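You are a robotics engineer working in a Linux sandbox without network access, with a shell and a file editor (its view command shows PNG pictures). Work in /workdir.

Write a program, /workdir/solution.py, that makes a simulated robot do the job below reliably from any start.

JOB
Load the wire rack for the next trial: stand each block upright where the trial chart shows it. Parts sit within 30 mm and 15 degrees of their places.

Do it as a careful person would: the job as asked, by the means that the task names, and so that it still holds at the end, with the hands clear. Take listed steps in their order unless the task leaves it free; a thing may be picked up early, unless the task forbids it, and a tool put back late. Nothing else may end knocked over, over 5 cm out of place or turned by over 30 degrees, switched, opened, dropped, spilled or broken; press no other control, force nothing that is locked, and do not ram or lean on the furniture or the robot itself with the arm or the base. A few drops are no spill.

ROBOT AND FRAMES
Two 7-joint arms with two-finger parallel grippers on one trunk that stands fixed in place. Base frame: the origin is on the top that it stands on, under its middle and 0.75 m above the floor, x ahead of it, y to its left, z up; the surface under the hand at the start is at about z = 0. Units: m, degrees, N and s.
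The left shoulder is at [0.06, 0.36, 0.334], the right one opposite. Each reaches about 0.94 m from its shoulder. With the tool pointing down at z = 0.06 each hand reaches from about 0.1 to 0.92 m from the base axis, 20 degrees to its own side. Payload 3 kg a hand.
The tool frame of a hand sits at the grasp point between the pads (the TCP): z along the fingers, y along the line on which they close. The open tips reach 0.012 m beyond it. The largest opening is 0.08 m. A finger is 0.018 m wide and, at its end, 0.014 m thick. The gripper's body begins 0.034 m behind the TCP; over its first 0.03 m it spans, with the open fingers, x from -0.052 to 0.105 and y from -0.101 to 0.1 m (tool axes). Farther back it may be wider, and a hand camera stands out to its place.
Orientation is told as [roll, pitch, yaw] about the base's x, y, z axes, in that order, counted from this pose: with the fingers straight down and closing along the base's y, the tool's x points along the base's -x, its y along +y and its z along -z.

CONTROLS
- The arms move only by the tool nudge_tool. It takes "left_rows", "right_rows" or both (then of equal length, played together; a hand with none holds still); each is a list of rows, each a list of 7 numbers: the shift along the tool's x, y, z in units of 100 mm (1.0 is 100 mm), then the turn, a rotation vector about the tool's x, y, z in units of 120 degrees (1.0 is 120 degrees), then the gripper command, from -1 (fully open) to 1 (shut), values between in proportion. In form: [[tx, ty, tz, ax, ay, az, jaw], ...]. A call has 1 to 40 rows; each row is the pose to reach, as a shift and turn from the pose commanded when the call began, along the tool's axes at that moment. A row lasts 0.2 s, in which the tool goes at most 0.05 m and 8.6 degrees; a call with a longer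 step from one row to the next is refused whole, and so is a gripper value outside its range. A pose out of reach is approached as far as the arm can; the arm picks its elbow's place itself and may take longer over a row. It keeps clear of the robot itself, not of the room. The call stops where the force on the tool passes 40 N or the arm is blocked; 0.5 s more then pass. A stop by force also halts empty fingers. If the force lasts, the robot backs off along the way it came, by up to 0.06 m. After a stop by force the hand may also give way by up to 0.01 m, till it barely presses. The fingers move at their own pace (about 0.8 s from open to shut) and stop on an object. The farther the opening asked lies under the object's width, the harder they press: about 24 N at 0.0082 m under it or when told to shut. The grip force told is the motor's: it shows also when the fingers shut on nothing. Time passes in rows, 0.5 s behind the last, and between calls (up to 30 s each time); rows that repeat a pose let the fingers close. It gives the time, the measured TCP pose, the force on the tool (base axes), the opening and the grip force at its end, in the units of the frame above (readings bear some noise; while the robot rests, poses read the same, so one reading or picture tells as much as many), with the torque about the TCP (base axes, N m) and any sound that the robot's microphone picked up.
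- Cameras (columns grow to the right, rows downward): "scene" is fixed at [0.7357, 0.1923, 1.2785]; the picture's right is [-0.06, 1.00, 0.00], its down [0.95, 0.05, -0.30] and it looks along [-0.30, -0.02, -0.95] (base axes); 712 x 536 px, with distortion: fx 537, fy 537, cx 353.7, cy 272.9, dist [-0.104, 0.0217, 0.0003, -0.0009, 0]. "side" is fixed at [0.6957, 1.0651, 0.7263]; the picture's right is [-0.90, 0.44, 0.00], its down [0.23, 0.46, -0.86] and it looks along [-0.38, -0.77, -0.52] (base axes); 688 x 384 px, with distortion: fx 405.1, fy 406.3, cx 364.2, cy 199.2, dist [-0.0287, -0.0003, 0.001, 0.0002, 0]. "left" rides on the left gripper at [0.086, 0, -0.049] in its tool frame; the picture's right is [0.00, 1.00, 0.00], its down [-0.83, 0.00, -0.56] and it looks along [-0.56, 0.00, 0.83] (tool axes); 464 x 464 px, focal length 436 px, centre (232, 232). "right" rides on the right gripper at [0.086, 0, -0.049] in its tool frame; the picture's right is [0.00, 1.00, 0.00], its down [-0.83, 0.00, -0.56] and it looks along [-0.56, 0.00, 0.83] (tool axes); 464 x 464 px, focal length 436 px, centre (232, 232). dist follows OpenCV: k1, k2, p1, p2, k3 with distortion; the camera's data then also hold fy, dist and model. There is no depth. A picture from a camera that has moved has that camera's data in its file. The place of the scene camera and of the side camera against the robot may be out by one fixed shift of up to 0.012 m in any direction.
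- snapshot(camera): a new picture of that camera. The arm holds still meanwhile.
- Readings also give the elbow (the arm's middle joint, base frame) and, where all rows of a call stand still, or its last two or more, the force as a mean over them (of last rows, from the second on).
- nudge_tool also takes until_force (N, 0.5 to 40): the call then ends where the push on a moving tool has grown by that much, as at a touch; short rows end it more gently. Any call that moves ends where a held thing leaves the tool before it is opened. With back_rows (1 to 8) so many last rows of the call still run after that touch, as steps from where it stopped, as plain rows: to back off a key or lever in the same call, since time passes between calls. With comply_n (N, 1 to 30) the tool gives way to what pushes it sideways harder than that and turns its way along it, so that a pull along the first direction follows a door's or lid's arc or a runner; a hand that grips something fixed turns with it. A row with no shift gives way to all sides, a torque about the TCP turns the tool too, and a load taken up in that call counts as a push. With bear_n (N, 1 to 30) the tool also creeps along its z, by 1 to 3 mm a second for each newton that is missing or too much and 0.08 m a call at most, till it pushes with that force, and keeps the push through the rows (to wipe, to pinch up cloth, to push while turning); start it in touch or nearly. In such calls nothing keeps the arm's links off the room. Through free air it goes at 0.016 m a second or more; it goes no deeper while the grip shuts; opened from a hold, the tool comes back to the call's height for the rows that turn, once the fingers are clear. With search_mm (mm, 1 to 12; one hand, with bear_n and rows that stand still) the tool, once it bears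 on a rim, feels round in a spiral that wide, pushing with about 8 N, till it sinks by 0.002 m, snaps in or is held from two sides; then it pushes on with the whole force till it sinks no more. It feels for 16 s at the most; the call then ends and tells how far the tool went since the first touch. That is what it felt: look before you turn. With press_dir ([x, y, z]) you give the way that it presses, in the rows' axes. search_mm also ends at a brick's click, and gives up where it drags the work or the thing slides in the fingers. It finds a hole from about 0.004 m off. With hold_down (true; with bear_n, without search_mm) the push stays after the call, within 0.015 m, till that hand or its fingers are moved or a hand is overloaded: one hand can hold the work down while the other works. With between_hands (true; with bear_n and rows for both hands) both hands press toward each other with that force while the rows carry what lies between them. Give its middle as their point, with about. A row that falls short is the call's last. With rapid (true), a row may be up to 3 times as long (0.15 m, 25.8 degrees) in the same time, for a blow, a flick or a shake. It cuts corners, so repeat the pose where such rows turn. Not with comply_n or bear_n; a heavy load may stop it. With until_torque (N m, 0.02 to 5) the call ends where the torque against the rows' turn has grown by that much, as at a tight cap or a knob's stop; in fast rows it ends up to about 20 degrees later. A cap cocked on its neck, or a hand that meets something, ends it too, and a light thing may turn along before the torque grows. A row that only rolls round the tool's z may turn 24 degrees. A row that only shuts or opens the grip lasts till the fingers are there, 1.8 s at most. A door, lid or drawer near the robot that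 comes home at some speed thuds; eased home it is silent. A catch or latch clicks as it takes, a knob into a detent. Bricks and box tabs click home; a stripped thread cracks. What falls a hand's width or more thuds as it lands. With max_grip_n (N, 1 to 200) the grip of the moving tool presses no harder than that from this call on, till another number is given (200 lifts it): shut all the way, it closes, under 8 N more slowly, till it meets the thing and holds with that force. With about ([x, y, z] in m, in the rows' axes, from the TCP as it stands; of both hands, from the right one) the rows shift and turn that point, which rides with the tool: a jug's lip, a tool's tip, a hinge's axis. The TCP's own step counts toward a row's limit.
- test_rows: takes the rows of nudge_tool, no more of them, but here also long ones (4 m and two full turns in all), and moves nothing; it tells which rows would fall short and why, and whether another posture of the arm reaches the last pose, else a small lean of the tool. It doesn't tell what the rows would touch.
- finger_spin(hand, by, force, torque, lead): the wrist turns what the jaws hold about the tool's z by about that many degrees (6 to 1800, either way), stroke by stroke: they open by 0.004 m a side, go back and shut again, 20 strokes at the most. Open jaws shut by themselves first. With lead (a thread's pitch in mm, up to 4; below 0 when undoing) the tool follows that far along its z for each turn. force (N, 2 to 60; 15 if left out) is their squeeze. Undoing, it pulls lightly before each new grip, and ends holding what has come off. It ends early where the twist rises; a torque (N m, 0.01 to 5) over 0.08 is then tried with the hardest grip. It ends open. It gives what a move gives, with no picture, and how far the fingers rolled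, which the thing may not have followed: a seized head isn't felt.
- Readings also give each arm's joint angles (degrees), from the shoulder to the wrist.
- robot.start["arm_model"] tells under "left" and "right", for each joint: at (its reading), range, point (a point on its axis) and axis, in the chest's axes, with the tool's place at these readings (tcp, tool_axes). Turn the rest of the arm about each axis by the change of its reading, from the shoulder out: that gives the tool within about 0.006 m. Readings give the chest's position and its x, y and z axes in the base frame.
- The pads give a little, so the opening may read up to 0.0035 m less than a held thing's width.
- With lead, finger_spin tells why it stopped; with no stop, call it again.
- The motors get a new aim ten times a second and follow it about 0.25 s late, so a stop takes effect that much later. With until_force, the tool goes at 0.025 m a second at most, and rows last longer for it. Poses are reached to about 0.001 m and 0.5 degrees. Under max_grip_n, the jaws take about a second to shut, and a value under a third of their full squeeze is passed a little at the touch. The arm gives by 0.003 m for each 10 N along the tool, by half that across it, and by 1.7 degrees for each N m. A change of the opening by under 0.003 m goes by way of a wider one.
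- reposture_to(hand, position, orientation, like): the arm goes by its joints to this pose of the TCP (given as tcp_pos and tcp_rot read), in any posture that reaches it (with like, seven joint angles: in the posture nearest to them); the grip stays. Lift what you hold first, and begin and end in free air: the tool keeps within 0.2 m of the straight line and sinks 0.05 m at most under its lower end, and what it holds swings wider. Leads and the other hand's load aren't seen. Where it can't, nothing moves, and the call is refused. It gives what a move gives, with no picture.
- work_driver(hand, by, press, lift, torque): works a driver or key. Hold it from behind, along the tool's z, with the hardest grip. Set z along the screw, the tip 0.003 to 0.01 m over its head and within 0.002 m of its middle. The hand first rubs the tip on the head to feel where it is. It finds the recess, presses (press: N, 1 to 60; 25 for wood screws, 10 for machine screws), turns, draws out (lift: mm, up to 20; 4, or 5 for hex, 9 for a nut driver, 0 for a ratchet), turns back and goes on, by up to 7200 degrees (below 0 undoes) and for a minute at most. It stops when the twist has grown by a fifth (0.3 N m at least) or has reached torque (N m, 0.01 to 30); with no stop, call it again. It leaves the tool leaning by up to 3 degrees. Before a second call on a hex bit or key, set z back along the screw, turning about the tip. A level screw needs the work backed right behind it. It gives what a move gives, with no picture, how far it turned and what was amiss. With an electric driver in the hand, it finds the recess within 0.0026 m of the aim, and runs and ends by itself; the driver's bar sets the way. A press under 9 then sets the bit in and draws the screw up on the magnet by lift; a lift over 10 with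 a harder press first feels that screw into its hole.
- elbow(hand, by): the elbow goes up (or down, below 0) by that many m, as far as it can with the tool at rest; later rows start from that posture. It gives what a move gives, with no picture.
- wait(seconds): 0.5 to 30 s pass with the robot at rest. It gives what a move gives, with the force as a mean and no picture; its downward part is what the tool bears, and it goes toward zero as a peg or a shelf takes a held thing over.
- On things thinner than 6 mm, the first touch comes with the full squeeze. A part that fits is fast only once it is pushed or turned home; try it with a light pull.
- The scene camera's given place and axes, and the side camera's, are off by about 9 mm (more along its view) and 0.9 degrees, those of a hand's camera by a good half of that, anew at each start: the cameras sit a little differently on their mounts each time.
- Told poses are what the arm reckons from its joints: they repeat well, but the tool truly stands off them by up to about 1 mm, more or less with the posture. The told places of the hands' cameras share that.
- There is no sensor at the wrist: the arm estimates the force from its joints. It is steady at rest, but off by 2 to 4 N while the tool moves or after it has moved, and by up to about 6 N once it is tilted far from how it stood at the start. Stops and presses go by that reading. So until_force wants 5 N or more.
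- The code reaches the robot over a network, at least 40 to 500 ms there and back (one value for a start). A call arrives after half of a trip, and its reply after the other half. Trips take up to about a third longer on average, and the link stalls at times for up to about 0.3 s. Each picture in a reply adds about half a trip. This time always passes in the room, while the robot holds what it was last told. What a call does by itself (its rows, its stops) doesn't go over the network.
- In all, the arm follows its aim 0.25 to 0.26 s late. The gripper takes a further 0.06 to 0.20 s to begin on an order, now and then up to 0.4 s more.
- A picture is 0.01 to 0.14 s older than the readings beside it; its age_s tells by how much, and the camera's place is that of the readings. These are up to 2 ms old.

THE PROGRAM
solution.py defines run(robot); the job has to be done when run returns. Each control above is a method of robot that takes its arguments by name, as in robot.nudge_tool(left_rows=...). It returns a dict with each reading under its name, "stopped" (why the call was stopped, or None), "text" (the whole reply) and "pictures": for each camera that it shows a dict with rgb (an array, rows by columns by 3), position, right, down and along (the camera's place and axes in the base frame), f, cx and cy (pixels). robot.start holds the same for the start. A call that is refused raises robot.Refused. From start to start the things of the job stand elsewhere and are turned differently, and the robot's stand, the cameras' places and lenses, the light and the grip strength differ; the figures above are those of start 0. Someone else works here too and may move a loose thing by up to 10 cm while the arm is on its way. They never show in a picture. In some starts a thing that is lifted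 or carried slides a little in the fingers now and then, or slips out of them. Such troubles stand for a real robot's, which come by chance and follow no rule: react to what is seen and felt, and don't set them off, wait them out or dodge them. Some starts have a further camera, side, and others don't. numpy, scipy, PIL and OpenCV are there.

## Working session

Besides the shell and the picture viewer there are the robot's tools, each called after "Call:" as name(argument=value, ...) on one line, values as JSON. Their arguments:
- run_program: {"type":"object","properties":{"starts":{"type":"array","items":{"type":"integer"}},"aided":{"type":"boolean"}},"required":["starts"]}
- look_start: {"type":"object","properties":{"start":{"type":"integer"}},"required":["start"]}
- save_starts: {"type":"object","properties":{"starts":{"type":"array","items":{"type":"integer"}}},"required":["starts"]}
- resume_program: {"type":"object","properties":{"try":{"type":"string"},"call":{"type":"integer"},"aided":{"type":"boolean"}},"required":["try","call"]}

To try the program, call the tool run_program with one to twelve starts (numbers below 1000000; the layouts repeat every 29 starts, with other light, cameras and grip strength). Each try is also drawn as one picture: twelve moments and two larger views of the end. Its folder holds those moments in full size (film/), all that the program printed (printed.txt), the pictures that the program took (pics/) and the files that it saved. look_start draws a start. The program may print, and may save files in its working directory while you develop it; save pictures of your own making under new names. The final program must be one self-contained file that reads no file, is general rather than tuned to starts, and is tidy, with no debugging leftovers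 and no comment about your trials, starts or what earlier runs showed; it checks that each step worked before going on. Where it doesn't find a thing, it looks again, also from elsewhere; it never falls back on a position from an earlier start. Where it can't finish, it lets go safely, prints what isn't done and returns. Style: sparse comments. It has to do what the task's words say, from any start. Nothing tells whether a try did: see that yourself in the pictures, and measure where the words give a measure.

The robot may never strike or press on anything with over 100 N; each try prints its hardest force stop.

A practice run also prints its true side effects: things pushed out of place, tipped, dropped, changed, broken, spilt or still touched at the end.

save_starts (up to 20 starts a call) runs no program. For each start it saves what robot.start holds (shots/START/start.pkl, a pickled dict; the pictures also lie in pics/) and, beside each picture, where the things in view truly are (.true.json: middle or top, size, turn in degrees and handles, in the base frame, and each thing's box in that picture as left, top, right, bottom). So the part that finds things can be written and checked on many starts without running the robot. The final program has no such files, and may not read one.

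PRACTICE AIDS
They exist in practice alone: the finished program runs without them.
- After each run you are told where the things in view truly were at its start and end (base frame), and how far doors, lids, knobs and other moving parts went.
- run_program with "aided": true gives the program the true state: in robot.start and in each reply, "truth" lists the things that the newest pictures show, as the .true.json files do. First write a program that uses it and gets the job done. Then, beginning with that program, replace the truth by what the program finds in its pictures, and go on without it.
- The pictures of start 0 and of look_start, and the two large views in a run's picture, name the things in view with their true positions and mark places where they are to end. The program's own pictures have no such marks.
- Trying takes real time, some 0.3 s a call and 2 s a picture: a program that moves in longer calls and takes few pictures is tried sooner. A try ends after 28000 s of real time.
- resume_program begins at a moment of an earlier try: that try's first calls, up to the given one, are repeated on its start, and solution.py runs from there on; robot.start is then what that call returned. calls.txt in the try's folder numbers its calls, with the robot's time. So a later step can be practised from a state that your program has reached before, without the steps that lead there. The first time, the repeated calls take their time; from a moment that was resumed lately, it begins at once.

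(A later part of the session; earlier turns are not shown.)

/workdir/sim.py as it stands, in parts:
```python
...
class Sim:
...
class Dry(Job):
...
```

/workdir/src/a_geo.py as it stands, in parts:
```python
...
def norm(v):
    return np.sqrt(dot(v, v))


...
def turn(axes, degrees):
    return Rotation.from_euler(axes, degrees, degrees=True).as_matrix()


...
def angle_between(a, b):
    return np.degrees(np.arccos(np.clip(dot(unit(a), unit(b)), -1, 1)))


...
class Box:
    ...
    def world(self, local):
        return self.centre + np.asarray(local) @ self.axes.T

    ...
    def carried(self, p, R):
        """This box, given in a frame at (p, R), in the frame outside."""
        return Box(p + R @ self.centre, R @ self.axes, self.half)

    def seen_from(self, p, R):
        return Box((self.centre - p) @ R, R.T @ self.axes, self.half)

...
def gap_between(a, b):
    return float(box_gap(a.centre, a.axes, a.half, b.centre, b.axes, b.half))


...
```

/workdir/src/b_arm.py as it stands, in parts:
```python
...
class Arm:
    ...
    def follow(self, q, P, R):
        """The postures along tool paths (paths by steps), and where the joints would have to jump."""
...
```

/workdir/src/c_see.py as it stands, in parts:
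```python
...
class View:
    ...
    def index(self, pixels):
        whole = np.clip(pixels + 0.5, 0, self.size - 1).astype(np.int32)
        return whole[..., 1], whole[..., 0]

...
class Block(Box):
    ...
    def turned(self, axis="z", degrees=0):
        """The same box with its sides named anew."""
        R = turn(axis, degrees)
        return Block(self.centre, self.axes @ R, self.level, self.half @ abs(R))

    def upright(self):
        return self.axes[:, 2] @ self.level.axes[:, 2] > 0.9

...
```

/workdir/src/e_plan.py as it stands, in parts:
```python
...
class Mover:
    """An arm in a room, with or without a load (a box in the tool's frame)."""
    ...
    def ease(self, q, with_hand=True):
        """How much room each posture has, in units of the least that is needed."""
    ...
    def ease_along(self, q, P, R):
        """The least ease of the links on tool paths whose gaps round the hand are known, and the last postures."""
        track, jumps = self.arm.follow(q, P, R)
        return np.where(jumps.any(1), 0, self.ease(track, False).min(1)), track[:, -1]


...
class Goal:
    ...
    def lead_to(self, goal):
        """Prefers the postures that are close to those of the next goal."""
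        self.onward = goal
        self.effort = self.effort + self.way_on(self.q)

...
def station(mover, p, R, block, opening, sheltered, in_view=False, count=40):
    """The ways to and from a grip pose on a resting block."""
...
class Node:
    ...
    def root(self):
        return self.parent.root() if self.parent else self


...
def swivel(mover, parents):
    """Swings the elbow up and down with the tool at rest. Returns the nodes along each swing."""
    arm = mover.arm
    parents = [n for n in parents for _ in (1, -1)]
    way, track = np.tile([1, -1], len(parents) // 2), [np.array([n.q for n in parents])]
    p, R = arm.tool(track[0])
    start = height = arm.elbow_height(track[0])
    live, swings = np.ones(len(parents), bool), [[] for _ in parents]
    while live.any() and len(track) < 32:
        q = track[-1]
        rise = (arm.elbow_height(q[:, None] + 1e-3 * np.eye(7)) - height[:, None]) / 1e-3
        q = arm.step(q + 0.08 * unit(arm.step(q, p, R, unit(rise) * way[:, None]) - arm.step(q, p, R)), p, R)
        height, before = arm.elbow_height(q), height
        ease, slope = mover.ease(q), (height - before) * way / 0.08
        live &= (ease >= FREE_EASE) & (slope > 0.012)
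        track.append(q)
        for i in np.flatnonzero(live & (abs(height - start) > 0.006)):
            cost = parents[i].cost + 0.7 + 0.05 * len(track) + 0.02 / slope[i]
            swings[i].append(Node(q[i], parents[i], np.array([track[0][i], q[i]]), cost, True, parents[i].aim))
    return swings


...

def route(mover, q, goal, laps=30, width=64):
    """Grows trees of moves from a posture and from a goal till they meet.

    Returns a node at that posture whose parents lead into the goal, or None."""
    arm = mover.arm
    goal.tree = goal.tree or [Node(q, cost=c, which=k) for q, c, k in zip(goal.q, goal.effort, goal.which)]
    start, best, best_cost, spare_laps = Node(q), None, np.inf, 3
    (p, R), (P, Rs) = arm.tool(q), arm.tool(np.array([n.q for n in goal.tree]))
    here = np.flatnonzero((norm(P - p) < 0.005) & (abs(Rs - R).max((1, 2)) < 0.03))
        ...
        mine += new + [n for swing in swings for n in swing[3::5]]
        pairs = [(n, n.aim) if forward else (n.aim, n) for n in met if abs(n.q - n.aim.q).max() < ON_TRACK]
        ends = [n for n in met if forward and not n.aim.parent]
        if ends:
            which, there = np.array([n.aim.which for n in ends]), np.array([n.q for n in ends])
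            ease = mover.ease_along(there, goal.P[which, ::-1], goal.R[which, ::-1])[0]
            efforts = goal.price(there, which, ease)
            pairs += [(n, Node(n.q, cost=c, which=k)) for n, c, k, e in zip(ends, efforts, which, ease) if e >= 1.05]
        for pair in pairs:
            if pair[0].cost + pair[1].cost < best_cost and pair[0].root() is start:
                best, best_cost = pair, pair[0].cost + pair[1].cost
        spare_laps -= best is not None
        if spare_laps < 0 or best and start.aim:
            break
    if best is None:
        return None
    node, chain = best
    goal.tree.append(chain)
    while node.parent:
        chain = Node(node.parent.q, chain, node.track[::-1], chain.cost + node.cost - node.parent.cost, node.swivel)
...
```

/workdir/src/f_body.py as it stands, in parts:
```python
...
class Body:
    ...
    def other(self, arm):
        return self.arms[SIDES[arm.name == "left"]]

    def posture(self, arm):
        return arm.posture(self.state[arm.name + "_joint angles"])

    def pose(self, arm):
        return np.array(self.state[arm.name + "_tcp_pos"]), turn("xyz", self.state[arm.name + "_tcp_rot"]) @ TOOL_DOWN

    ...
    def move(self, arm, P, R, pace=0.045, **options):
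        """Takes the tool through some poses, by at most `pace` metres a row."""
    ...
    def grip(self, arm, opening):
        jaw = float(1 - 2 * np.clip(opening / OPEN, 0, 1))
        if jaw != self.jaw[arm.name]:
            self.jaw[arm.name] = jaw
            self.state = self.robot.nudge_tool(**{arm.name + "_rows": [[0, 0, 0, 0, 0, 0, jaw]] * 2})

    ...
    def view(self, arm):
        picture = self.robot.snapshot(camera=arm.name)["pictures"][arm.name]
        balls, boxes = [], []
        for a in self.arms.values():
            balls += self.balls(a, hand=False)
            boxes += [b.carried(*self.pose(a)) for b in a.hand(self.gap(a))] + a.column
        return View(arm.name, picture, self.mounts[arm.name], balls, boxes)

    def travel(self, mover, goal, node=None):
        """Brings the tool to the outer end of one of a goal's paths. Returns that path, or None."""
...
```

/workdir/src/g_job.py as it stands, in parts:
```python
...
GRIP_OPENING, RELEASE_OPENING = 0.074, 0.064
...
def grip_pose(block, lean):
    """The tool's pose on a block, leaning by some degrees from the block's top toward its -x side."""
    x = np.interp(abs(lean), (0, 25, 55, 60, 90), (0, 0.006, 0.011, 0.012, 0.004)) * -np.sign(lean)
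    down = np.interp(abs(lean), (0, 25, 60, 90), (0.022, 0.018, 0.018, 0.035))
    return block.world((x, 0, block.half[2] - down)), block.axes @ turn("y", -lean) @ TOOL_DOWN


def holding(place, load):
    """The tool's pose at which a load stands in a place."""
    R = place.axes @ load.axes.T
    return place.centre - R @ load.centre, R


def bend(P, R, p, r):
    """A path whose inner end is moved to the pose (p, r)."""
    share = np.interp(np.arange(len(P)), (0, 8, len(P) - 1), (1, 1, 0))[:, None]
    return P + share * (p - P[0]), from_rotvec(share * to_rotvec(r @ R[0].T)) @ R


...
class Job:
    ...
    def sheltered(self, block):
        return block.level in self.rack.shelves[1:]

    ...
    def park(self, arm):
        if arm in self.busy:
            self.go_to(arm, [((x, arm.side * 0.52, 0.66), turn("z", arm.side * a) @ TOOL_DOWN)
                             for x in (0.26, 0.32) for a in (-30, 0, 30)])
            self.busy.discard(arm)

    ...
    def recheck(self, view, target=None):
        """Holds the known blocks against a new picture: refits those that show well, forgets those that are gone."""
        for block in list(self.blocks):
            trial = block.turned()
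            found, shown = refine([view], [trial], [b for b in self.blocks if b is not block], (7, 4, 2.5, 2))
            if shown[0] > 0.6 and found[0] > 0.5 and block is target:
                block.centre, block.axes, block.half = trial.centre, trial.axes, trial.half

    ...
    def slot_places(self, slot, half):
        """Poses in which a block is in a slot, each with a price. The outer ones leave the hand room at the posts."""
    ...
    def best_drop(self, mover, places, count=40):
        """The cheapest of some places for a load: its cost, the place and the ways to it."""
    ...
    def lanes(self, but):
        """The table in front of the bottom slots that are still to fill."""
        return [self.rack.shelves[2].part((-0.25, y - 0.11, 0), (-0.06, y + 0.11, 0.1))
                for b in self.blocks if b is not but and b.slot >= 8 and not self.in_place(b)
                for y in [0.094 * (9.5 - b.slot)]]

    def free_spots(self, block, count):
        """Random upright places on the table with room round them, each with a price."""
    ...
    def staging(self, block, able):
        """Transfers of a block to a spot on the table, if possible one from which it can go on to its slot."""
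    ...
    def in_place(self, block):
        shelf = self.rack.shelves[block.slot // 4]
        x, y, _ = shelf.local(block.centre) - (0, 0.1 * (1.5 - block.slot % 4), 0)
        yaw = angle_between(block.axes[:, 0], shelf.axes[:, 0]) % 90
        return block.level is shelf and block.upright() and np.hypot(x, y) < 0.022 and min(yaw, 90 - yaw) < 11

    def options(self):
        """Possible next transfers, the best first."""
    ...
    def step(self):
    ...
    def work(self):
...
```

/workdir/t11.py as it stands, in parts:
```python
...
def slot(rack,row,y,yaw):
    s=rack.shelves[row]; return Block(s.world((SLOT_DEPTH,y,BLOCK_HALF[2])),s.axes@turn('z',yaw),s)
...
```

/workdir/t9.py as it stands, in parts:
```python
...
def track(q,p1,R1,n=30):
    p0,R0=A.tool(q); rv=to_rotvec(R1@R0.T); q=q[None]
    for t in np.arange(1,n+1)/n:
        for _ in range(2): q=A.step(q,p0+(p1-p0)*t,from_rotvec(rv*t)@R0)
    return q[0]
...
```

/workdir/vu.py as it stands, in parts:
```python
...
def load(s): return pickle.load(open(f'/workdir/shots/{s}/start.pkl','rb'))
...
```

```bash
cd /workdir && cat src/g_job.py solution.py dev.py rec.py sim.py vu.py
```

```text
# ---------------------------------------------------------------- the job

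GRIP_OPENING, RELEASE_OPENING = 0.074, 0.064
# camera place, heading and angle from straight down, for the left arm; the right arm mirrors them
SURVEY = [((0.30, 0.56, 0.70), 0, 0), ((0.28, 0.55, 0.68), -90, 30), ((0.30, 0.35, 0.70), 0, 0),
          ((0.24, 0.42, 0.70), -20, 28), ((0.24, 0.2, 0.70), 0, 28), ((0.30, 0.13, 0.70), 0, 0),
          ((0.28, 0.22, 0.68), 80, 30)]
UNSEEN = [span((0.43, -0.35, 0), (1, 0.9, 0.52)), span((-0.1, -1, 0), (1, 1, 0.12)),
          span((0.35, -1, 0), (1, 0.1, 0.28)), span((-0.1, 0.66, 0), (0.7, 1.1, 0.57))]
BEHIND = span((-1, -2, 0), (-0.25, 2, 0.5))


def camera_pose(eye, heading, angle):
    R = turn("yz", (34.1 - angle, heading)) @ TOOL_DOWN
    return np.array(eye) - R @ CAMERA_AT, R


def grip_pose(block, lean):
    """The tool's pose on a block, leaning by some degrees from the block's top toward its -x side."""
    x = np.interp(abs(lean), (0, 25, 55, 60, 90), (0, 0.006, 0.011, 0.012, 0.004)) * -np.sign(lean)
    down = np.interp(abs(lean), (0, 25, 60, 90), (0.022, 0.018, 0.018, 0.035))
    return block.world((x, 0, block.half[2] - down)), block.axes @ turn("y", -lean) @ TOOL_DOWN


def holding(place, load):
    """The tool's pose at which a load stands in a place."""
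    R = place.axes @ load.axes.T
    return place.centre - R @ load.centre, R


def bend(P, R, p, r):
    """A path whose inner end is moved to the pose (p, r)."""
    share = np.interp(np.arange(len(P)), (0, 8, len(P) - 1), (1, 1, 0))[:, None]
    return P + share * (p - P[0]), from_rotvec(share * to_rotvec(r @ R[0].T)) @ R


class Transfer:
    def __init__(self, block, held, lean, pick, place, drop, cost, slot):
        self.block, self.held, self.lean, self.pick = block, held, lean, pick
        self.place, self.drop, self.cost, self.slot = place, drop, cost, slot
        self.arm = pick.mover.arm


class Job:
    def __init__(self, robot):
        self.body = Body(robot)
        self.arms = list(self.body.arms.values())
        self.blocks, self.rack = [], None
        self.furnish(UNSEEN)
        self.busy = set(self.arms)

    def furnish(self, boxes):
        self.fixed = Room(boxes + STAND + [BEHIND] + [b for arm in self.arms for b in arm.column])

    def room(self, arm=None, without=None):
        balls = self.body.balls(self.body.other(arm)) if arm else ()
        return Room([b for b in self.blocks if b is not without], balls, self.fixed)

    def sheltered(self, block):
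        return block.level in self.rack.shelves[1:]

    def go_to(self, arm, poses):
        """Takes an empty hand to one of some poses in free air."""
        mover = Mover(arm, self.room(arm))
        P, R = (np.array(v)[:, None] for v in zip(*poses))
        goal = Goal(mover, P, R)
        self.busy.add(arm)
        return bool(goal) and self.body.travel(mover, goal) is not None

    def park(self, arm):
        if arm in self.busy:
            self.go_to(arm, [((x, arm.side * 0.52, 0.66), turn("z", arm.side * a) @ TOOL_DOWN)
                             for x in (0.26, 0.32) for a in (-30, 0, 30)])
            self.busy.discard(arm)

    def rise(self, arm):
        """Lifts a hand from wherever it starts to above all that may stand on the table."""
        p, R = self.body.pose(arm)
        inward = unit((arm.shoulder - p) * (1, 1, 0))
        mover = Mover(arm, Room([]))
        for slant in (0, 0.3, 0.6, 1):
            P = p + np.linspace(0, max(0.63 - p[2], 0), 12)[:, None] * (UP + slant * inward)
            if mover.ease_along(self.body.posture(arm)[None], P[None], np.tile(R, (1, 12, 1, 1)))[0] > 1.5:
                return self.body.move(arm, P[-1:], [R])

    # -------- looking

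    def survey(self):
        views = []
        for arm in self.arms:
            self.rise(arm)
        self.park(self.arms[1])
        for arm in self.arms:
            for (x, y, z), heading, angle in SURVEY[::-1]:
                if self.go_to(arm, [camera_pose((x, arm.side * y, z), arm.side * heading, angle)]):
                    views.append(self.body.view(arm))
            self.busy.discard(arm)
        likely = propose(Outliner(views, 2.5), TABLE, grid_points((0, -0.7), (0.65, 0.9), 0.007), False, 16)
        refine(views, likely[:7], reaches=(8, 7, 6, 5, 4, 3, 2, 2), mounts=self.body.mounts)
        self.accept(views, likely)
        refine(views, self.blocks, reaches=(3, 2, 2), mounts=self.body.mounts)
        self.rack, _ = find_rack(views)
        self.discover(views)
        self.identify(views)
        y = self.rack.centre[1]
        self.furnish(self.rack.boxes() + self.rack.furniture() + [span((0.39, y - 0.8, 0), (0.9, y - 0.3, 0.26))])

    def accept(self, views, likely):
        rated = []
        for block in likely:
            found, shown = refine(views, [block], self.blocks, (6, 4, 3, 2, 2))
            rated.append(found[0] * shown[0] / (shown[0] + 0.1))
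        for i in np.argsort(rated)[::-1]:
            if rated[i] > 0.62 and len(self.blocks) < 12 and all(gap_between(likely[i], b) > -0.004 for b in self.blocks):
                self.blocks.append(likely[i])

    def discover(self, views):
        outliner = Outliner(views, lambda view: 1.7 / max(view.origin[2], 0.25), self.blocks)
        likely = []
        for lying in (False, True):
            likely += propose(outliner, TABLE, grid_points((0, -0.7), (0.7, 0.9), 0.007), lying, 5)
            for shelf in self.rack.shelves:
                likely += propose(outliner, shelf, grid_points((-0.06, -0.21), (0.045, 0.21), 0.005), lying, 3)
        self.accept(views, likely)

    def recheck(self, view, target=None):
        """Holds the known blocks against a new picture: refits those that show well, forgets those that are gone."""
        for block in list(self.blocks):
            trial = block.turned()
            found, shown = refine([view], [trial], [b for b in self.blocks if b is not block], (7, 4, 2.5, 2))
            if shown[0] > 0.6 and found[0] > 0.5 and block is target:
                block.centre, block.axes, block.half = trial.centre, trial.axes, trial.half

    # -------- choosing what to move

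    def slot_places(self, slot, half):
        """Poses in which a block is in a slot, each with a price. The outer ones leave the hand room at the posts."""
        shelf, across = self.rack.shelves[slot // 4], (1.5 - slot % 4) / 1.5
        if slot < 4:
            ways = [(SLOT_DEPTH, 0.15, yaw, 0) for yaw in (0, 90, -90)]
        elif abs(across) == 1:
            ways = [(SLOT_DEPTH, 0.141, 5, 0), (SLOT_DEPTH, 0.137, 0, 0.5), (-0.011, 0.137, 0, 2)]
        else:
            ways = [(SLOT_DEPTH, 0.141, 0, 0), (-0.01, 0.141, 0, 1.5), (-0.01, 0.141, 5, 2), (-0.01, 0.141, -5, 2)]
        return [(Block(shelf.world((x, y * across, half[2])), shelf.axes @ turn("z", yaw * np.sign(across)), shelf, half),
                 price) for x, y, yaw, price in ways]

    def best_drop(self, mover, places, count=40):
        """The cheapest of some places for a load: its cost, the place and the ways to it."""
        best = np.inf, None, None
        for place, price in places:
            if price + 1.5 < best[0] and swept_gaps([place], np.zeros(3), np.eye(3), mover.room.boxes[:-1] and self.near(mover, place)) > 0.003:
                drop = station(mover, *holding(place, mover.load), place, RELEASE_OPENING, self.sheltered(place), count=count)
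                if drop and price + drop.effort.min() < best[0]:
                    best = price + drop.effort.min(), place, drop
        return best

    def near(self, mover, place):
        return [b for b in mover.room.boxes if isinstance(b, Block)] + STAND

    def picks(self, mover, block, lean):
        for face in range(4):
            held = block.turned("z", 90 * face)
            pick = station(mover, *grip_pose(held, lean), held, GRIP_OPENING, self.sheltered(block), True)
            if pick:
                yield held, pick

    def mover_for(self, arm, room, block, lean):
        return Mover(arm, room, block.seen_from(*grip_pose(block, lean)))

    def leans(self, block, slot):
        return (57, 61, 53) if slot >= 4 or self.sheltered(block) or not block.upright() else (0, 25)

    def direct(self, block):
        """Transfers of a block straight to its slot, and the arms and leans that can set it there."""
        room, transfers, able = self.room(without=block), [], []
        for arm in self.arms:
            for lean in self.leans(block, block.slot):
                mover = self.mover_for(arm, room, block, lean)
                cost, place, drop = self.best_drop(mover, self.slot_places(block.slot, block.half))
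                if drop:
                    able.append((cost, arm, lean, drop))
                    transfers += [self.transfer(block, held, lean, pick, place, drop, cost, block.slot)
                                  for held, pick in self.picks(mover, block, lean)]
                    if any(t.arm is arm and t.cost < 9 for t in transfers):
                        break
        return transfers, sorted(able, key=lambda a: a[0])

    def transfer(self, block, held, lean, pick, place, drop, cost, slot):
        pick.effort = pick.effort + (1.2 * norm(pick.q[:, None] - drop.q) + drop.effort - drop.effort.min()).min(1)
        return Transfer(block, held, lean, pick, place, drop, cost + pick.effort.min() + (pick.mover.arm not in self.busy), slot)

    def lanes(self, but):
        """The table in front of the bottom slots that are still to fill."""
        return [self.rack.shelves[2].part((-0.25, y - 0.11, 0), (-0.06, y + 0.11, 0.1))
                for b in self.blocks if b is not but and b.slot >= 8 and not self.in_place(b)
                for y in [0.094 * (9.5 - b.slot)]]

    def free_spots(self, block, count):
        """Random upright places on the table with room round them, each with a price."""
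        y, others, lanes = self.rack.centre[1], [b for b in self.blocks if b is not block], self.lanes(block)
        spots = []
        for x, y in RANDOM.uniform((0.14, y - 0.6), (0.44, min(y + 0.5, 0.75)), (count, 2)):
            spot = Block((x, y, block.half[2]), turn("z", RANDOM.uniform(-100, 100)), TABLE, block.half)
            if min(b.distance(spot.centre) for b in others + self.fixed.boxes[:-1]) > 0.08:
                spots.append((spot, 1.5 * sum(gap_between(spot, lane) < 0 for lane in lanes) + 2 * norm(spot.centre - block.centre)))
        return sorted(spots, key=lambda s: s[1])

    def staging(self, block, able):
        """Transfers of a block to a spot on the table, if possible one from which it can go on to its slot."""
        room = self.room(without=block)
        ways = []
        for lean in (0, 25, -25, 57, -50) if block.upright() else (57, 45, -55, -70):
            for arm in self.arms:
                mover = self.mover_for(arm, room, block, lean)
                ways += [(mover, lean, held, pick) for held, pick in self.picks(mover, block, lean)]
            if len({w[0].arm for w in ways}) == 2 or len(ways) > 2:
                break
        spots = []
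        for spot, price in self.free_spots(block, 150) if ways else ():
            for cost, arm, lean, drop in able[:3]:
                pick = station(self.mover_for(arm, room, spot, lean), *grip_pose(spot, lean), spot, GRIP_OPENING, False, True, 12)
                if pick:
                    spots.append((spot, price + cost + (pick.effort + 1.2 * norm(pick.q[:, None] - drop.q).min(1)).min()))
                    break
            if not able:
                spots.append((spot, price))
            if len(spots) >= 10:
                break
        transfers = []
        for spot, price in sorted(spots, key=lambda s: s[1]):
            for mover in {w[0] for w in ways}:
                cost, place, drop = self.best_drop(mover, [(spot.turned("z", a), price) for a in (0, 90, -90, 180)], 12)
                if drop:
                    transfers += [self.transfer(block, held, lean, pick, place, drop, cost, None)
                                  for m, lean, held, pick in ways if m is mover]
            if transfers:
                break
        return transfers

    def in_place(self, block):
        shelf = self.rack.shelves[block.slot // 4]
        x, y, _ = shelf.local(block.centre) - (0, 0.1 * (1.5 - block.slot % 4), 0)
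        yaw = angle_between(block.axes[:, 0], shelf.axes[:, 0]) % 90
        return block.level is shelf and block.upright() and np.hypot(x, y) < 0.022 and min(yaw, 90 - yaw) < 11

    def options(self):
        """Possible next transfers, the best first."""
        waiting = sorted((b for b in self.blocks if not self.in_place(b)),
                         key=lambda b: (b.level is TABLE, b.slot // 4, b.slot % 4 in (1, 2), b.slot))
        able = {}
        for block in waiting:
            transfers, able[block] = self.direct(block)
            yield from sorted(transfers, key=lambda t: t.cost)[:2]
        in_lane = {b: any(gap_between(b, lane) < 0 for lane in self.lanes(b)) for b in waiting}
        for block in sorted(waiting, key=lambda b: (b.moves, not able[b], not in_lane[b])):
            yield from sorted(self.staging(block, able[block]), key=lambda t: t.cost)[:2]

    # -------- moving a block

    def step(self):
        for transfer in self.options():
            arm = transfer.arm
            self.park(self.body.other(arm))
            empty = Mover(arm, self.room(arm))
            loaded = Mover(arm, self.room(arm, transfer.block), transfer.pick.mover.load)
            fetch = route(empty, self.body.posture(arm), transfer.pick)
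            carry = fetch and route(loaded, fetch.q, transfer.drop)
            if carry:
                self.carry_out(transfer, empty, fetch, carry)
                return True
        return False

    def carry_out(self, transfer, empty, fetch, carry):
        body, arm, block = self.body, transfer.arm, transfer.block
        self.busy.add(arm)
        body.grip(arm, GRIP_OPENING)
        path = body.travel(empty, transfer.pick, fetch)
        if not path:
            return
        self.tag = "before"
        self.recheck(body.view(arm), block)
        held = max((block.turned("z", a) for a in range(0, 360, 90)), key=lambda b: b.axes[:, 0] @ transfer.held.axes[:, 0])
        P, R = bend(*path, *grip_pose(held, transfer.lean))
        body.move(arm, P[:9:-1], R[:9:-1], 0.03)
        body.move(arm, P[9::-1], R[9::-1], 0.02, until_force=10)
        self.tag = "round"
        body.view(arm)
        body.grip(arm, 0)
        width = body.gap(arm)
        self.tag = "shut"
        body.view(arm)
        load = held.seen_from(P[0], R[0])
        self.blocks.remove(block)
        body.move(arm, P[1:], R[1:], 0.02)
        self.tag = "lifted"
        body.view(arm)
        path = body.travel(Mover(arm, self.room(arm), load), transfer.drop, carry)
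        self.tag = "carried"
        body.view(arm)
        place = transfer.place
        P, R = bend(*path, *holding(Block(place.level.world((*place.level.local(place.centre)[:2], load.half[2])), place.axes, place.level), load))
        up = place.level.axes[:, 2]
        body.move(arm, P[:5:-1], R[:5:-1], 0.02)
        body.move(arm, [*P[5:0:-1], P[0] + 0.005 * up], R[5::-1], 0.02, until_force=10)
        try:
            body.move(arm, [P[0] - 0.003 * up], R[:1], 0.0012, until_force=6)
        except Halted:
            pass
        self.note = ((body.pose(arm)[0] - P[0]) @ up, body.state[arm.name + "_force"], width)
        body.grip(arm, width + 0.012)
        self.tag = "released"
        body.view(arm)
        body.move(arm, P[1:], R[1:], 0.02)
        block.centre, block.axes, block.level = place.centre, place.axes, place.level
        block.moves += 1
        self.blocks.append(block)
        self.tag = "after"
        self.recheck(body.view(arm), block)

    def work(self):
        self.survey()
        for _ in range(30):
            if all(self.in_place(b) for b in self.blocks) or not self.step():
                break
        for arm in self.arms:
            self.park(arm)


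def run(robot):
    Job(robot).work()
import sys,os,time
sys.path.insert(0,'/workdir')
from rec import *
class Dev(Job):
    def identify(s,views):
        T=[t for t in s.body.robot.start['truth'] if t['name']=='block']
        for b in s.blocks:
            b.slot=int(np.argmin([norm(b.centre-t['centre']) for t in T])); b.moves=0
            print(b.slot,((b.centre-T[b.slot]['centre'])*1000).round(1),file=s.body.robot.log)
        print(len(T),len(s.blocks),s.rack.centre,s.rack.yaw)
    def carry_out(s,t,*a):
        t0=s.body.state['time_s']; n0=s.body.robot.n
        print('try',t.block.slot,t.arm.name,t.lean,'slot' if t.slot is not None else t.place.centre.round(2),round(t.cost,1),[[len(l.track)*(-1 if l.swivel else 1) for l in n.legs()] for n in a[1:]],'call',n0,'t',t0,file=s.body.robot.log)
        super().carry_out(t,*a); print('  ',s.note,file=s.body.robot.log)
def run(robot):
    r=Rec(robot); j=Dev(r); r.job=j; j.work()
import glob,os,sys,time
for _f in sorted(glob.glob('/workdir/src/*.py')): exec(compile(open(_f).read(),_f,'exec'))
from vu import load,truth,save,grid,pickle,json
np.set_printoptions(precision=4,suppress=True,linewidth=170)
def views_of(path,s,scene=False):
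    S=pickle.load(open(path,'rb')); d=load(s%29); arms=[Arm(h,d) for h in SIDES]
    mounts={c:np.zeros(6) for c in('left','right','scene')}; V=[]
    for c,r in S:
        if c=='scene' and not scene: continue
        st=r['state']; balls=[];boxes=[]
        for A in arms:
            q=A.posture(st[A.name+'_joint angles']); balls+=list(zip(A.balls(*A.frames(q)),BALL_RADII)); boxes+=[b.carried(*A.tool(q)) for b in A.hand(st[A.name+'_finger_gap'])]+A.column
        V.append(View(c,r['pictures'][c],mounts[c],balls,boxes))
    return V,mounts
def true_blocks(s):
    return [Block(t['centre'],turn('z',t['yaw']),TABLE,np.array(t['size'])/2) for t in truth(s%29) if t['name']=='block']
def draw(v,boxes,fx=1,lines=()):
    im=cv2.resize(v.rgb.astype(np.uint8),None,fx=fx,fy=fx,interpolation=cv2.INTER_CUBIC)
    def px(p): return tuple((((p+0.5)*fx-0.5)*16).round().astype(int).tolist())
    for b in boxes:
        u,d=v.project(b.corners()); f=faces_seen(b.local(v.pose()[0]),b.half)
        if d.min()>0.02:
            for i,j in EDGES[f>0]: cv2.line(im,px(u[i]),px(u[j]),(255,0,255),1,cv2.LINE_AA,4)
    for L in lines:
        u,d=v.project(np.array(L))
        for i in range(len(u)-1):
            if d[i:i+2].min()>0.02: cv2.line(im,px(u[i]),px(u[i+1]),(255,0,0),1,cv2.LINE_AA,4)
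    return im
def yaw_of(b): return np.degrees(np.arctan2(b.axes[1,0],b.axes[0,0]))
def compare(b,T):
    k=np.argmin([norm(t.centre-b.centre) for t in T]); t=T[k]
    return k,((b.centre-t.centre)*1000).round(1),round((yaw_of(b)-yaw_of(t)+45)%90-45,1)
# development harness: records views and calls
from dev import *
import traceback
class Rec:
    def __init__(s,robot): s.r=robot; s.start=robot.start; s.Refused=robot.Refused; s.views=[]; s.job=None; s.log=open('log.txt','w',buffering=1); s.state=robot.start; s.n=0
    def __getattr__(s,name):
        def f(**k):
            r=getattr(s.r,name)(**k); s.n+=1
            if name=='snapshot':
                c=k['camera']; pic=dict(r['pictures'][c]); pic['png']=cv2.imencode('.png',pic.pop('rgb'))[1].tobytes(); J=s.job
                caller=[fr.name for fr in traceback.extract_stack()[-5:-2]]
                rec=dict(n=s.n,camera=c,pic=pic,state={a:b for a,b in s.state.items() if a not in('pictures','arm_model','truth')},mounts={a:b.copy() for a,b in J.body.mounts.items()},truth=r.get('truth'),tag=getattr(J,'tag',caller[-1]),
                    blocks=[(b.centre,b.axes,b.half,getattr(b,'slot',None)) for b in J.blocks],rack=J.rack and (*J.rack.centre[:2],J.rack.yaw))
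                with open('views.pkl','ab') as o: pickle.dump(rec,o)
            else:
                s.state=r
                if r['stopped']: print(s.n,name,'stopped:',r['stopped'],{a:b for a,b in k.items() if 'rows' not in a},file=s.log)
            return r
        return f
def records(path):
    out=[]
    with open(path+'/views.pkl','rb') as f:
        while True:
            try: out.append(pickle.load(f))
            except EOFError: return out
def rgb_of(r): return cv2.imdecode(np.frombuffer(r['pic']['png'],np.uint8),1)
_d=load(0)
class Fake:
    start=_d
def view_of(r,mounts=None):
    b=Body(Fake); b.state=r['state']; b.mounts=mounts or r['mounts']
    class R_:
        def snapshot(s,camera): return {'pictures':{camera:{**r['pic'],'rgb':rgb_of(r)}}}
    b.robot=R_(); v=b.view(b.arms[r['camera']]); v.body=b; v.arm=b.arms[r['camera']]; return v
# kinematic stand-in for the robot, to check the planner alone
from rec import *
class Sim:
    class Refused(Exception): pass
    def __init__(s,start):
        s.start=load(start); s.arms={h:Arm(h,s.start) for h in SIDES}; s.q={h:s.arms[h].posture(s.start[h+'_joint angles']) for h in SIDES}; s.gap={h:0.08 for h in SIDES}; s.t=0
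        s.start={**s.start,**s.reply()}
    def reply(s):
        r={'stopped':None,'time_s':s.t}
        for h,A in s.arms.items():
            p,R=A.tool(s.q[h]); r[h+'_tcp_pos']=p; r[h+'_tcp_rot']=Rotation.from_matrix(R@TOOL_DOWN).as_euler('xyz',degrees=True)
            r[h+'_joint angles']=(np.degrees(s.q[h])-[0,0,0,0,0,180,0])*A.signs; r[h+'_finger_gap']=s.gap[h]; r[h+'_force']=[0,0,0]
        return r
    def nudge_tool(s,**k):
        h='left' if 'left_rows' in k else 'right'; rows=np.array(k[h+'_rows']); A=s.arms[h]; p,R=A.tool(s.q[h]); q=s.q[h][None]
        assert len(rows)<=40 and norm(np.diff(np.vstack([np.zeros(3),rows[:,:3]]),axis=0)).max()<=0.5
        for r in rows:
            p1,R1=p+R@r[:3]/10,R@from_rotvec(np.radians(r[3:6]*120)); p0,R0=A.tool(q[0]); w=to_rotvec(R1@R0.T)
            for t in (0.5,1,1): q=A.step(q,p0+(p1-p0)*t,from_rotvec(w*t)@R0)
        s.q[h]=q[0]; s.gap[h]=max(0.04*(1-rows[-1,6]),0.052); s.t+=1+0.2*len(rows); return s.reply()
    def elbow(s,hand,by):
        A=s.arms[hand]; q=s.q[hand][None]; p,R=A.tool(q); z=A.elbow_height(q)+by
        for _ in range(200):
            h=A.elbow_height(q)
            if (z-h)*np.sign(by)<0.005: break
            rise=(A.elbow_height(q[:,None]+1e-3*np.eye(7))-h[:,None])/1e-3
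            q=A.step(q+0.02*unit(A.step(q,p,R,unit(rise)*np.sign(by))-A.step(q,p,R)),p,R)
        s.q[hand]=q[0]; s.t+=2; return s.reply()
Y0=[.201,.101,.051,.001,.201,.301,.001,.001,.101,.001,.201,.401,.101,.051,.401,.201,.001,None,.201,.001,.001,.151,.101,.001,.201,.101,None,.051,None]
def all_truth(s):
    best=[]
    for f in glob.glob(f'/workdir/shots/{s}/pics/*.true.json'):
        T=[t for t in json.load(open(f))['things'] if t['name']=='block']
        if len(T)>len(best): best=T
    return best
class Dry(Job):
    def survey(s):
        T=all_truth(s.n); y=Y0[s.n] or round(T[7]['centre'][1]-0.149,3)
        for a in s.arms: s.rise(a)
        for a in s.arms[::-1]: s.park(a)
        s.rack=Rack(0.523,y,0.7)
        for i,t in enumerate(T):
            lv=TABLE if t['centre'][2]<0.1 else s.rack.shelves[1]; x,yy,_=lv.local(t['centre'])
            b=Block(lv.world((x,yy,BLOCK_HALF[2])),lv.axes@turn('z',t['yaw']),lv); b.slot=i; b.moves=0; s.blocks.append(b)
        s.furnish(s.rack.boxes()+s.rack.furniture()+[span((0.39,y-0.8,0),(0.9,y-0.3,0.26))]); s.out=[]
        s.body.view=lambda arm:None
    def recheck(s,*a): pass
    def carry_out(s,t,*a):
        s.out.append(f"{t.block.slot}{t.arm.name[0]}{t.lean}{'' if t.slot is not None else '*'}"); super().carry_out(t,*a)
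if __name__=='__main__':
    for n in map(int,sys.argv[1:]):
        t=time.time(); r=Sim(n); j=Dry(r); j.n=n
        try: j.work()
        except Exception as e: print('EXC',traceback.format_exc()[-300:])
        print(n,round(j.rack.centre[1],2),sum(j.in_place(b) for b in j.blocks),len(j.blocks),f'cpu {time.time()-t:.0f} t {r.t:.0f}',' '.join(j.out),flush=True)
import cv2, numpy as np, pickle, json
def load(s): return pickle.load(open(f'/workdir/shots/{s}/start.pkl','rb'))
def truth(s):
    return json.load(open(f'/workdir/shots/{s}/pics/000_scene.true.json'))['things']
def save(name,rgb): cv2.imwrite(f'/workdir/v/{name}.png',np.ascontiguousarray(rgb[...,::-1]) if rgb.ndim==3 else rgb)
def grid(ims,n):
    h=max(i.shape[0] for i in ims); w=max(i.shape[1] for i in ims)
    r=(len(ims)+n-1)//n
    o=np.zeros((r*h,n*w,3),np.uint8)
    for k,i in enumerate(ims):
        if i.ndim==2: i=np.dstack([i]*3)
        o[k//n*h:k//n*h+i.shape[0],k%n*w:k%n*w+i.shape[1]]=i
    return o
```

View /workdir/start0/pics/000_side.png

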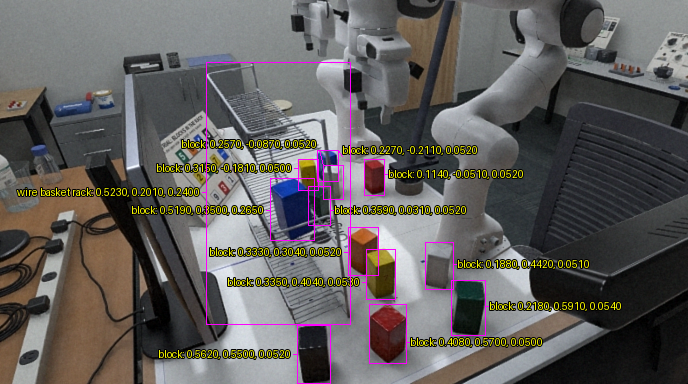

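View /workdir/start0/pics/000_scene.png

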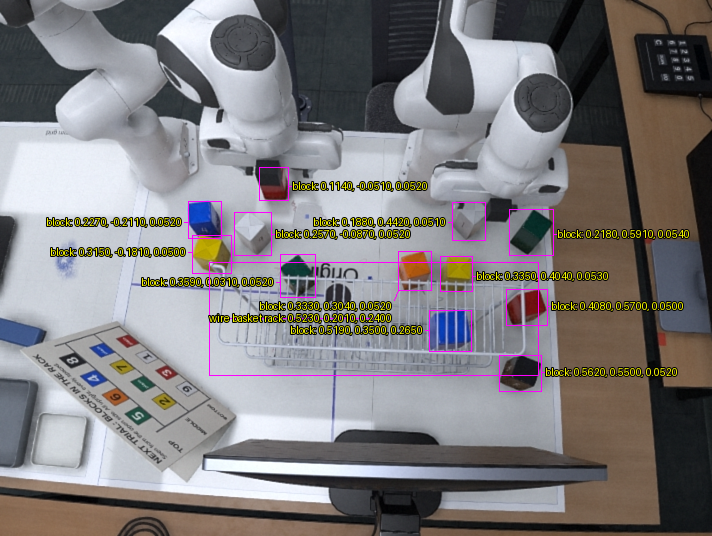

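```bash
cd /workdir && python - <<'EOF'
import re
s=open('src/g_job.py').read()
s=s.replace('''GRIP_OPENING, RELEASE_OPENING = 0.074, 0.064
''','''RELEASE_OPENING = 0.064
# opening, the hand's shift and turn against the block's faces (the fingers set it straight), price
GRIPS = [(0.076, 0, 0, 0), (0.067, 0, 0, 0.5)]
TIGHT_GRIPS = [(opening, way * aside, way * twist, price) for opening, aside, twist, price in
               ((0.074, 0.005, 0, 1), (0.074, 0, 10, 1.5), (0.078, -0.004, 10, 2), (0.08, 0, 20, 3)) for way in (1, -1)]
''')
s=s.replace('''class Transfer:
    def __init__(self, block, held, lean, pick, place, drop, cost, slot):
        self.block, self.held, self.lean, self.pick = block, held, lean, pick
        self.place, self.drop, self.cost, self.slot = place, drop, cost, slot
        self.arm = pick.mover.arm
''','''class Pick:
    """A grip on a block: the tool's pose in the block's frame, and the ways to it."""

    def __init__(self, block, goal, opening, price):
        self.block, self.goal, self.opening, self.price = block, goal, opening, price
        self.arm, self.load = goal.mover.arm, goal.mover.load
        self.tool = Box(goal.P[0, 0], goal.R[0, 0]).seen_from(block.centre, block.axes)


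class Drop:
    """A place for a load, and the ways to it."""

    def __init__(self, place, goal, price):
        self.place, self.goal, self.price = place, goal, price
        self.cost = price + goal.effort.min()
''')
a=s.index('    def best_drop(self'); b=s.index('    def lanes(self')
s=s[:a]+'''    def best_drop(self, mover, places, count=40):
        """The cheapest of some places for a load, or None."""
        best, others = None, [b for b in mover.room.boxes if isinstance(b, Block)]
        for place, price in places:
            if (not best or price + 1.5 < best.cost) and all(gap_between(place, b) > 0.003 for b in others):
                goal = station(mover, *holding(place, mover.load), place, RELEASE_OPENING, self.sheltered(place), count=count)
                if goal and (not best or price + goal.effort.min() < best.cost):
                    best = Drop(place, goal, price)
        return best

    def picks(self, mover, block, grips):
        """For each face of a block the first of some grips that works."""
        for face in range(4):
            for opening, aside, twist, price in grips:
                held = block.turned("z", 90 * face)
                held = Box(held.world((0, aside, 0)), held.axes @ turn("z", twist))
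                goal = station(mover, *holding(held, mover.load), block, opening, self.sheltered(block), True)
                if goal:
                    yield Pick(block, goal, opening, price)
                    break

    def mover_for(self, arm, room, block, lean):
        return Mover(arm, room, block.seen_from(*grip_pose(block, lean)))

    def leans(self, block, slot):
        return (57, 61, 53) if slot >= 4 or self.sheltered(block) or not block.upright() else (0, 25)

    def grips(self, block):
        return GRIPS + TIGHT_GRIPS * (block.level is not TABLE)

    def direct(self, block):
        """Transfers of a block straight to its slot, and the drops that can set it there."""
        room, transfers, able = self.room(without=block), [], []
        for arm in self.arms:
            for lean in self.leans(block, block.slot):
                mover = self.mover_for(arm, room, block, lean)
                drop = self.best_drop(mover, self.slot_places(block.slot, block.half))
                if drop:
                    able.append(drop)
                    own = [self.transfer(pick, drop) for pick in self.picks(mover, block, self.grips(block))]
                    transfers += own
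                    if any(cost < 9 for cost, _, _ in own):
                        break
        return transfers, sorted(able, key=lambda drop: drop.cost)

    def transfer(self, pick, drop):
        pick.goal.lead_to(drop.goal)
        return pick.price + drop.price + pick.goal.effort.min() + (pick.arm not in self.busy), pick, drop

'''+s[b:]
a=s.index('    def staging(self'); b=s.index('    def in_place(self')
s=s[:a]+'''    def staging(self, block, able):
        """Transfers of a block to a spot on the table, if possible one from which it can go on to its slot."""
        room, picks, spots = self.room(without=block), [], []
        for grips in (GRIPS, TIGHT_GRIPS):
            for lean in (0, 25, -25, 57, 61, -50) if block.upright() else (57, 45, -55, -70):
                if len({pick.arm for pick in picks}) < 2 and len(picks) < 3:
                    picks += [pick for arm in self.arms
                              for pick in self.picks(self.mover_for(arm, room, block, lean), block, grips)]
            if picks:
                break
        for spot, price in self.free_spots(block, 150) if picks else ():
            for drop in able[:3]:
                mover = Mover(drop.goal.mover.arm, room, drop.goal.mover.load)
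                goal = station(mover, *holding(spot, mover.load), spot, GRIPS[0][0], False, True, 12)
                if goal:
                    goal.lead_to(drop.goal)
                    spots.append((spot, price + drop.price + goal.effort.min()))
                    break
            if not able:
                spots.append((spot, price))
            if len(spots) >= 10:
                break
        for spot, price in sorted(spots, key=lambda s: s[1]):
            turns = [(spot.turned("z", a), price) for a in (0, 90, -90, 180)]
            drops = {mover: self.best_drop(mover, turns, 12) for mover in {pick.goal.mover for pick in picks}}
            if any(drops.values()):
                return [self.transfer(pick, drops[pick.goal.mover]) for pick in picks if drops[pick.goal.mover]]
        return []

'''+s[b:]
s=s.replace("yield from sorted(transfers, key=lambda t: t.cost)[:2]","yield from sorted(transfers, key=lambda t: t[0])[:2]")
s=s.replace('''            yield from sorted(self.staging(block, able[block]), key=lambda t: t.cost)[:2]''','''            if block.moves < 4:
                yield from sorted(self.staging(block, able[block]), key=lambda t: t[0])[:2]''')
a=s.index('    def step(self'); b=s.index('        body.move(arm, P[:9:-1]')
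s=s[:a]+'''    def step(self):
        for _, pick, drop in self.options():
            arm = pick.arm
            self.park(self.body.other(arm))
            pick.goal.mover = Mover(arm, self.room(arm))
            drop.goal.mover = Mover(arm, self.room(arm, pick.block), pick.load)
            fetch = route(pick.goal.mover, self.body.posture(arm), pick.goal)
            carry = fetch and route(drop.goal.mover, fetch.root().q, drop.goal)
            if carry:
                self.carry_out(pick, drop, fetch, carry)
                return True
        return False

    def carry_out(self, pick, drop, fetch, carry):
        body, arm, block = self.body, pick.arm, pick.block
        self.busy.add(arm)
        body.grip(arm, pick.opening)
        path = body.travel(pick.goal.mover, pick.goal, fetch)
        if not path:
            return
        self.tag = "before"
        self.recheck(body.view(arm), block)
        tool = pick.tool.carried(block.centre, block.axes)
        P, R = bend(*path, tool.centre, tool.axes)
'''+s[b:]
s=s.replace('''        load = held.seen_from(P[0], R[0])
''','''        load = pick.load
''')
s=s.replace("body.travel(Mover(arm, self.room(arm), load), transfer.drop, carry)","body.travel(drop.goal.mover, drop.goal, carry)").replace("place = transfer.place","place = drop.place")
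open('src/g_job.py','w').write(s)
s=open('sim.py').read()
a=s.index('    def carry_out'); b=s.index("if __name__")
s=s[:a]+'''    def carry_out(s,p,d,*a):
        s.out.append(f"{p.block.slot}{p.arm.name[0]}{angle_between(p.load.axes[:,2],-UP):.0f}{'' if d.place.level is not TABLE else '*'}{'!'*int(p.price>=1)}"); super().carry_out(p,d,*a)
'''+s[b:]
open('sim.py','w').write(s)
EOF
export OMP_NUM_THREADS=1; (timeout 500 python sim.py 0 9 > o1.txt 2>&1 &) ; timeout 500 python sim.py 5 13 > o2.txt 2>&1; sleep 20; cat o1.txt o2.txt
```

```text
EXC el.world((*place.level.local(place.centre)[:2], load.half[2])), place.axes, place.level), load))
           ~~~~^^^^^^^^^^^^^^^^^^^^^^^^^^^^^^^^^^^^^^^^^^^^^^^^^^^^^^^^^^^^^^^^^^^^^^^^^^^^^^^^^^^^^^^^^^^^^^^^^^^^^^^^^^^^^^^^^^^^^^^^^^^^^^^^
TypeError: Value after * must be an iterable, not NoneType

0 0.2 5 11 cpu 50 t 310 7l61! 0l0 3l25 2l0 5l57 6l25* 6l57
EXC el.world((*place.level.local(place.centre)[:2], load.half[2])), place.axes, place.level), load))
           ~~~~^^^^^^^^^^^^^^^^^^^^^^^^^^^^^^^^^^^^^^^^^^^^^^^^^^^^^^^^^^^^^^^^^^^^^^^^^^^^^^^^^^^^^^^^^^^^^^^^^^^^^^^^^^^^^^^^^^^^^^^^^^^^^^^^
TypeError: Value after * must be an iterable, not NoneType

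9 0.0 0 11 cpu 4 t 57 7r57!
5 0.3 11 12 cpu 63 t 603 7l61! 3l0 1l0 2l0 4l57 6l57 11l57 8l53 5l25* 5l57 10l57 9l0* 9r57 9r57
13 0.05 11 12 cpu 216 t 1257 7r57 7r57 7r57 0l25 3l25 3l25 3l25 3l25 1r25 2l0 5l57 6l0* 6l57 10l57 10l57 10l57 8l57 11r61 4l0* 4l0* 9l61 4l0* 4l0* 4l0* 4l0* 4l0* 4l0* 4l0* 4l0* 4l0*
```

```bash
cd /workdir && cat > t14.py <<'EOF'
from sim import *
import sim
def travel(self, mover, goal, node=None):
    arm, failures = mover.arm, 0
    for _ in range(24):
        q = self.posture(arm)
        if node and not node.parent:
            P, R = goal.P[node.which], goal.R[node.which]
            there = norm(P[-1] - self.pose(arm)[0]) < 0.008
            e=mover.ease_along(q[None], P[None, ::-1], R[None, ::-1])[0]
            print('   end',there,norm(P[-1] - self.pose(arm)[0]),e,abs(node.q-q).max())
            if there and e > 0.8:
                return P, R
            goal.tree = [n for n in goal.tree if n.parent or n is not node]
        if not node or not node.parent or abs(node.q - q).max() > 1.5 * ON_TRACK:
            off=node and abs(node.q - q).max()
            node = route(mover, q, goal)
            print('   route',off,bool(node),mover.ease(q[None]))
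            failures += not node
        if failures > 2:
            break
        if node and node.parent:
            print('   leg',node.swivel,len(node.track),abs(node.q-q).max().round(3))
            if node.swivel:
                self.swivel(arm, node.parent.q)
            else:
                self.move(arm, *arm.tool(node.track[-2::-1]))
            node = node.parent
    return None
Body.travel=travel
n=int(sys.argv[1]); r=Sim(n); j=Dry(r); j.n=n
try: j.work()
except Exception as e: print('EXC')
EOF
OMP_NUM_THREADS=1 timeout 100 python t14.py 9 | head -70
```

```text
   route None True [5.8182]
   leg False 16 0.0
   end True 2.1582494540564573e-06 [5.118] 0.002133710619487139
   route None True [5.8182]
   leg False 5 0.0
   end True 2.292852090348682e-06 [5.8182] 0.00040606958742550603
   leg False 19 0.0
   end True 1.270161538836067e-05 [1.7479] 0.0018630801622796511
   leg False 5 0.017
   leg False 8 0.04
   end True 3.699361889183898e-07 [0.3021] 0.03939904437809155
   route 0.03939904437809155 True [3.9507]
   leg False 3 0.0
   end True 5.989602391025162e-06 [0.2038] 0.0449036056969942
   route 0.0449036056969942 True [2.1128]
   leg False 4 0.0
   end True 3.320532757214493e-06 [0.2136] 0.028854069839791607
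   route 0.028854069839791607 True [2.4981]
   leg False 5 0.0
   leg False 3 0.005
   end True 5.9875869252831716e-06 [0.2419] 0.0392384376800094
   route 0.0392384376800094 True [2.1019]
   leg False 4 0.006
   end True 3.320110151049865e-06 [0.2597] 0.023878383056393893
   route 0.023878383056393893 True [2.4895]
   leg False 5 0.005
   leg False 3 0.011
   end True 5.985530368278725e-06 [0.3147] 0.033525388877126916
   route 0.033525388877126916 True [2.0911]
   leg False 4 0.011
   end True 3.3196820262741773e-06 [0.3458] 0.01886092545594431
   route 0.01886092545594431 True [2.4809]
   leg False 5 0.01
   leg False 3 0.016
   end True 5.983433278652076e-06 [0.4468] 0.02776414229064955
   route 0.02776414229064955 True [2.0802]
   leg False 4 0.017
   end True 3.3192483904104814e-06 [0.4981] 0.013801382305221321
   route 0.013801382305221321 True [2.4723]
   leg False 5 0.0
   end True 2.474704788084671e-06 [1.739] 0.057299308712726704
   route None True [3.7982]
   leg False 13 0.0
   end True 3.7054889903280593e-06 [5.3845] 0.001678058810563654
   leg False 22 0.0
   end True 6.942238983087136e-06 [4.6253] 0.0012428326163658188
   leg False 17 0.035
   end True 3.244102658454512e-06 [5.8182] 0.04409603099133241
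   leg False 4 0.0
   leg False 11 0.003
   leg False 9 0.009
   leg True 2 0.007
   leg False 5 0.001
   end True 9.365773917173857e-07 [3.8521] 0.007079340331534123
   leg False 19 0.015
   leg False 10 0.04
   leg False 6 0.05
   end True 3.6576653415467583e-05 [5.6934] 0.04926417664513194
   leg False 7 0.0
   leg False 11 0.061
   end True 1.0083576582697267e-06 [4.7529] 0.04802082503091254
   leg False 9 0.047
   leg False 10 0.049
   end True 2.885438395290264e-05 [5.8092] 0.044089192675113575
   leg False 37 0.0
   leg False 5 0.003
   leg True 2 0.01
   leg False 19 0.024
   leg False 4 0.011
   leg False 15 0.016
```

```bash
cd /workdir && python - <<'EOF'
s=open('src/e_plan.py').read()
s=s.replace('''def route(mover, q, goal''','''def leads_in(mover, goal, q, node, least):
    """Whether the moves from a node into a goal keep their room when they begin at the posture q."""
    while node.parent:
        if node.swivel:
            q = node.parent.q
        else:
            planned = node.track[None, -2::-1]
            track, jumps = mover.arm.follow(q[None], *mover.arm.tool(planned))
            if jumps.any() or (mover.ease(track) < np.minimum(mover.ease(planned) - 0.3, least + 0.2)).any():
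                return False
            q = track[0, -1]
        node = node.parent
    return mover.ease_along(q[None], goal.P[[node.which], ::-1], goal.R[[node.which], ::-1])[0][0] >= least


def route(mover, q, goal''')
s=s.replace('''        for pair in pairs:
            if pair[0].cost + pair[1].cost < best_cost and pair[0].root() is start:
                best, best_cost = pair, pair[0].cost + pair[1].cost
''','''        pairs = sorted((pair for pair in pairs if pair[0].root() is start), key=lambda pair: pair[0].cost + pair[1].cost)
        for node, chain in pairs[:6]:
            if node.cost + chain.cost < best_cost and leads_in(mover, goal, node.q, chain, 1):
                best, best_cost = (node, chain), node.cost + chain.cost
''')
open('src/e_plan.py','w').write(s)
s=open('src/f_body.py').read()
a=s.index('        arm, failures = mover.arm, 0')
s=s[:a]+'''        arm = mover.arm
        for _ in range(24):
            q = self.posture(arm)
            if not node or not leads_in(mover, goal, q, node, 0.75):
                node = route(mover, q, goal) or route(mover, q, goal)
            if not node:
                break
            if not node.parent:
                return goal.P[node.which], goal.R[node.which]
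            if node.swivel:
                self.swivel(arm, node.parent.q)
            else:
                self.move(arm, *arm.tool(node.track[-2::-1]))
            node = node.parent
        return None


'''
open('src/f_body.py','w').write(s)
EOF
export OMP_NUM_THREADS=1; (timeout 560 python sim.py 0 9 3 > o1.txt 2>&1 &) ; timeout 560 python sim.py 5 13 11 > o2.txt 2>&1; sleep 15; cat o1.txt o2.txt
```

```text
EXC el.world((*place.level.local(place.centre)[:2], load.half[2])), place.axes, place.level), load))
           ~~~~^^^^^^^^^^^^^^^^^^^^^^^^^^^^^^^^^^^^^^^^^^^^^^^^^^^^^^^^^^^^^^^^^^^^^^^^^^^^^^^^^^^^^^^^^^^^^^^^^^^^^^^^^^^^^^^^^^^^^^^^^^^^^^^^
TypeError: Value after * must be an iterable, not NoneType

0 0.2 5 11 cpu 26 t 266 7l61! 0l0 3l25 2l0 5l57 6l57
9 0.0 10 12 cpu 106 t 550 7l57! 0l0 3l25 1l0 10r57 6r25* 6r57 11l53 5r57 9l57 8l0* 8l57
3 0.0 11 12 cpu 116 t 510 7l57! 0l0 3l25 1r25 2l25 5r57 11r57 9l57 10r53 6r57 8l61
5 0.3 11 12 cpu 66 t 630 7l61! 3l0 1l0 2l0 4l57 6l57 11l57 8l53 10l57 5l57 9l0* 9l0* 9l0* 9r61
13 0.05 12 12 cpu 129 t 715 7r57 0l25 3l25 1r25 2l0 5l57 6l0* 6l57 10l57 8l57 11r57 9r0* 9l57 4l0* 4r61
11 0.4 12 12 cpu 74 t 566 7l61! 0l0 1l25 2l0 4l53 5l57 6l57 8l57 9l57 11l53 10r61 3l61* 3l0
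```

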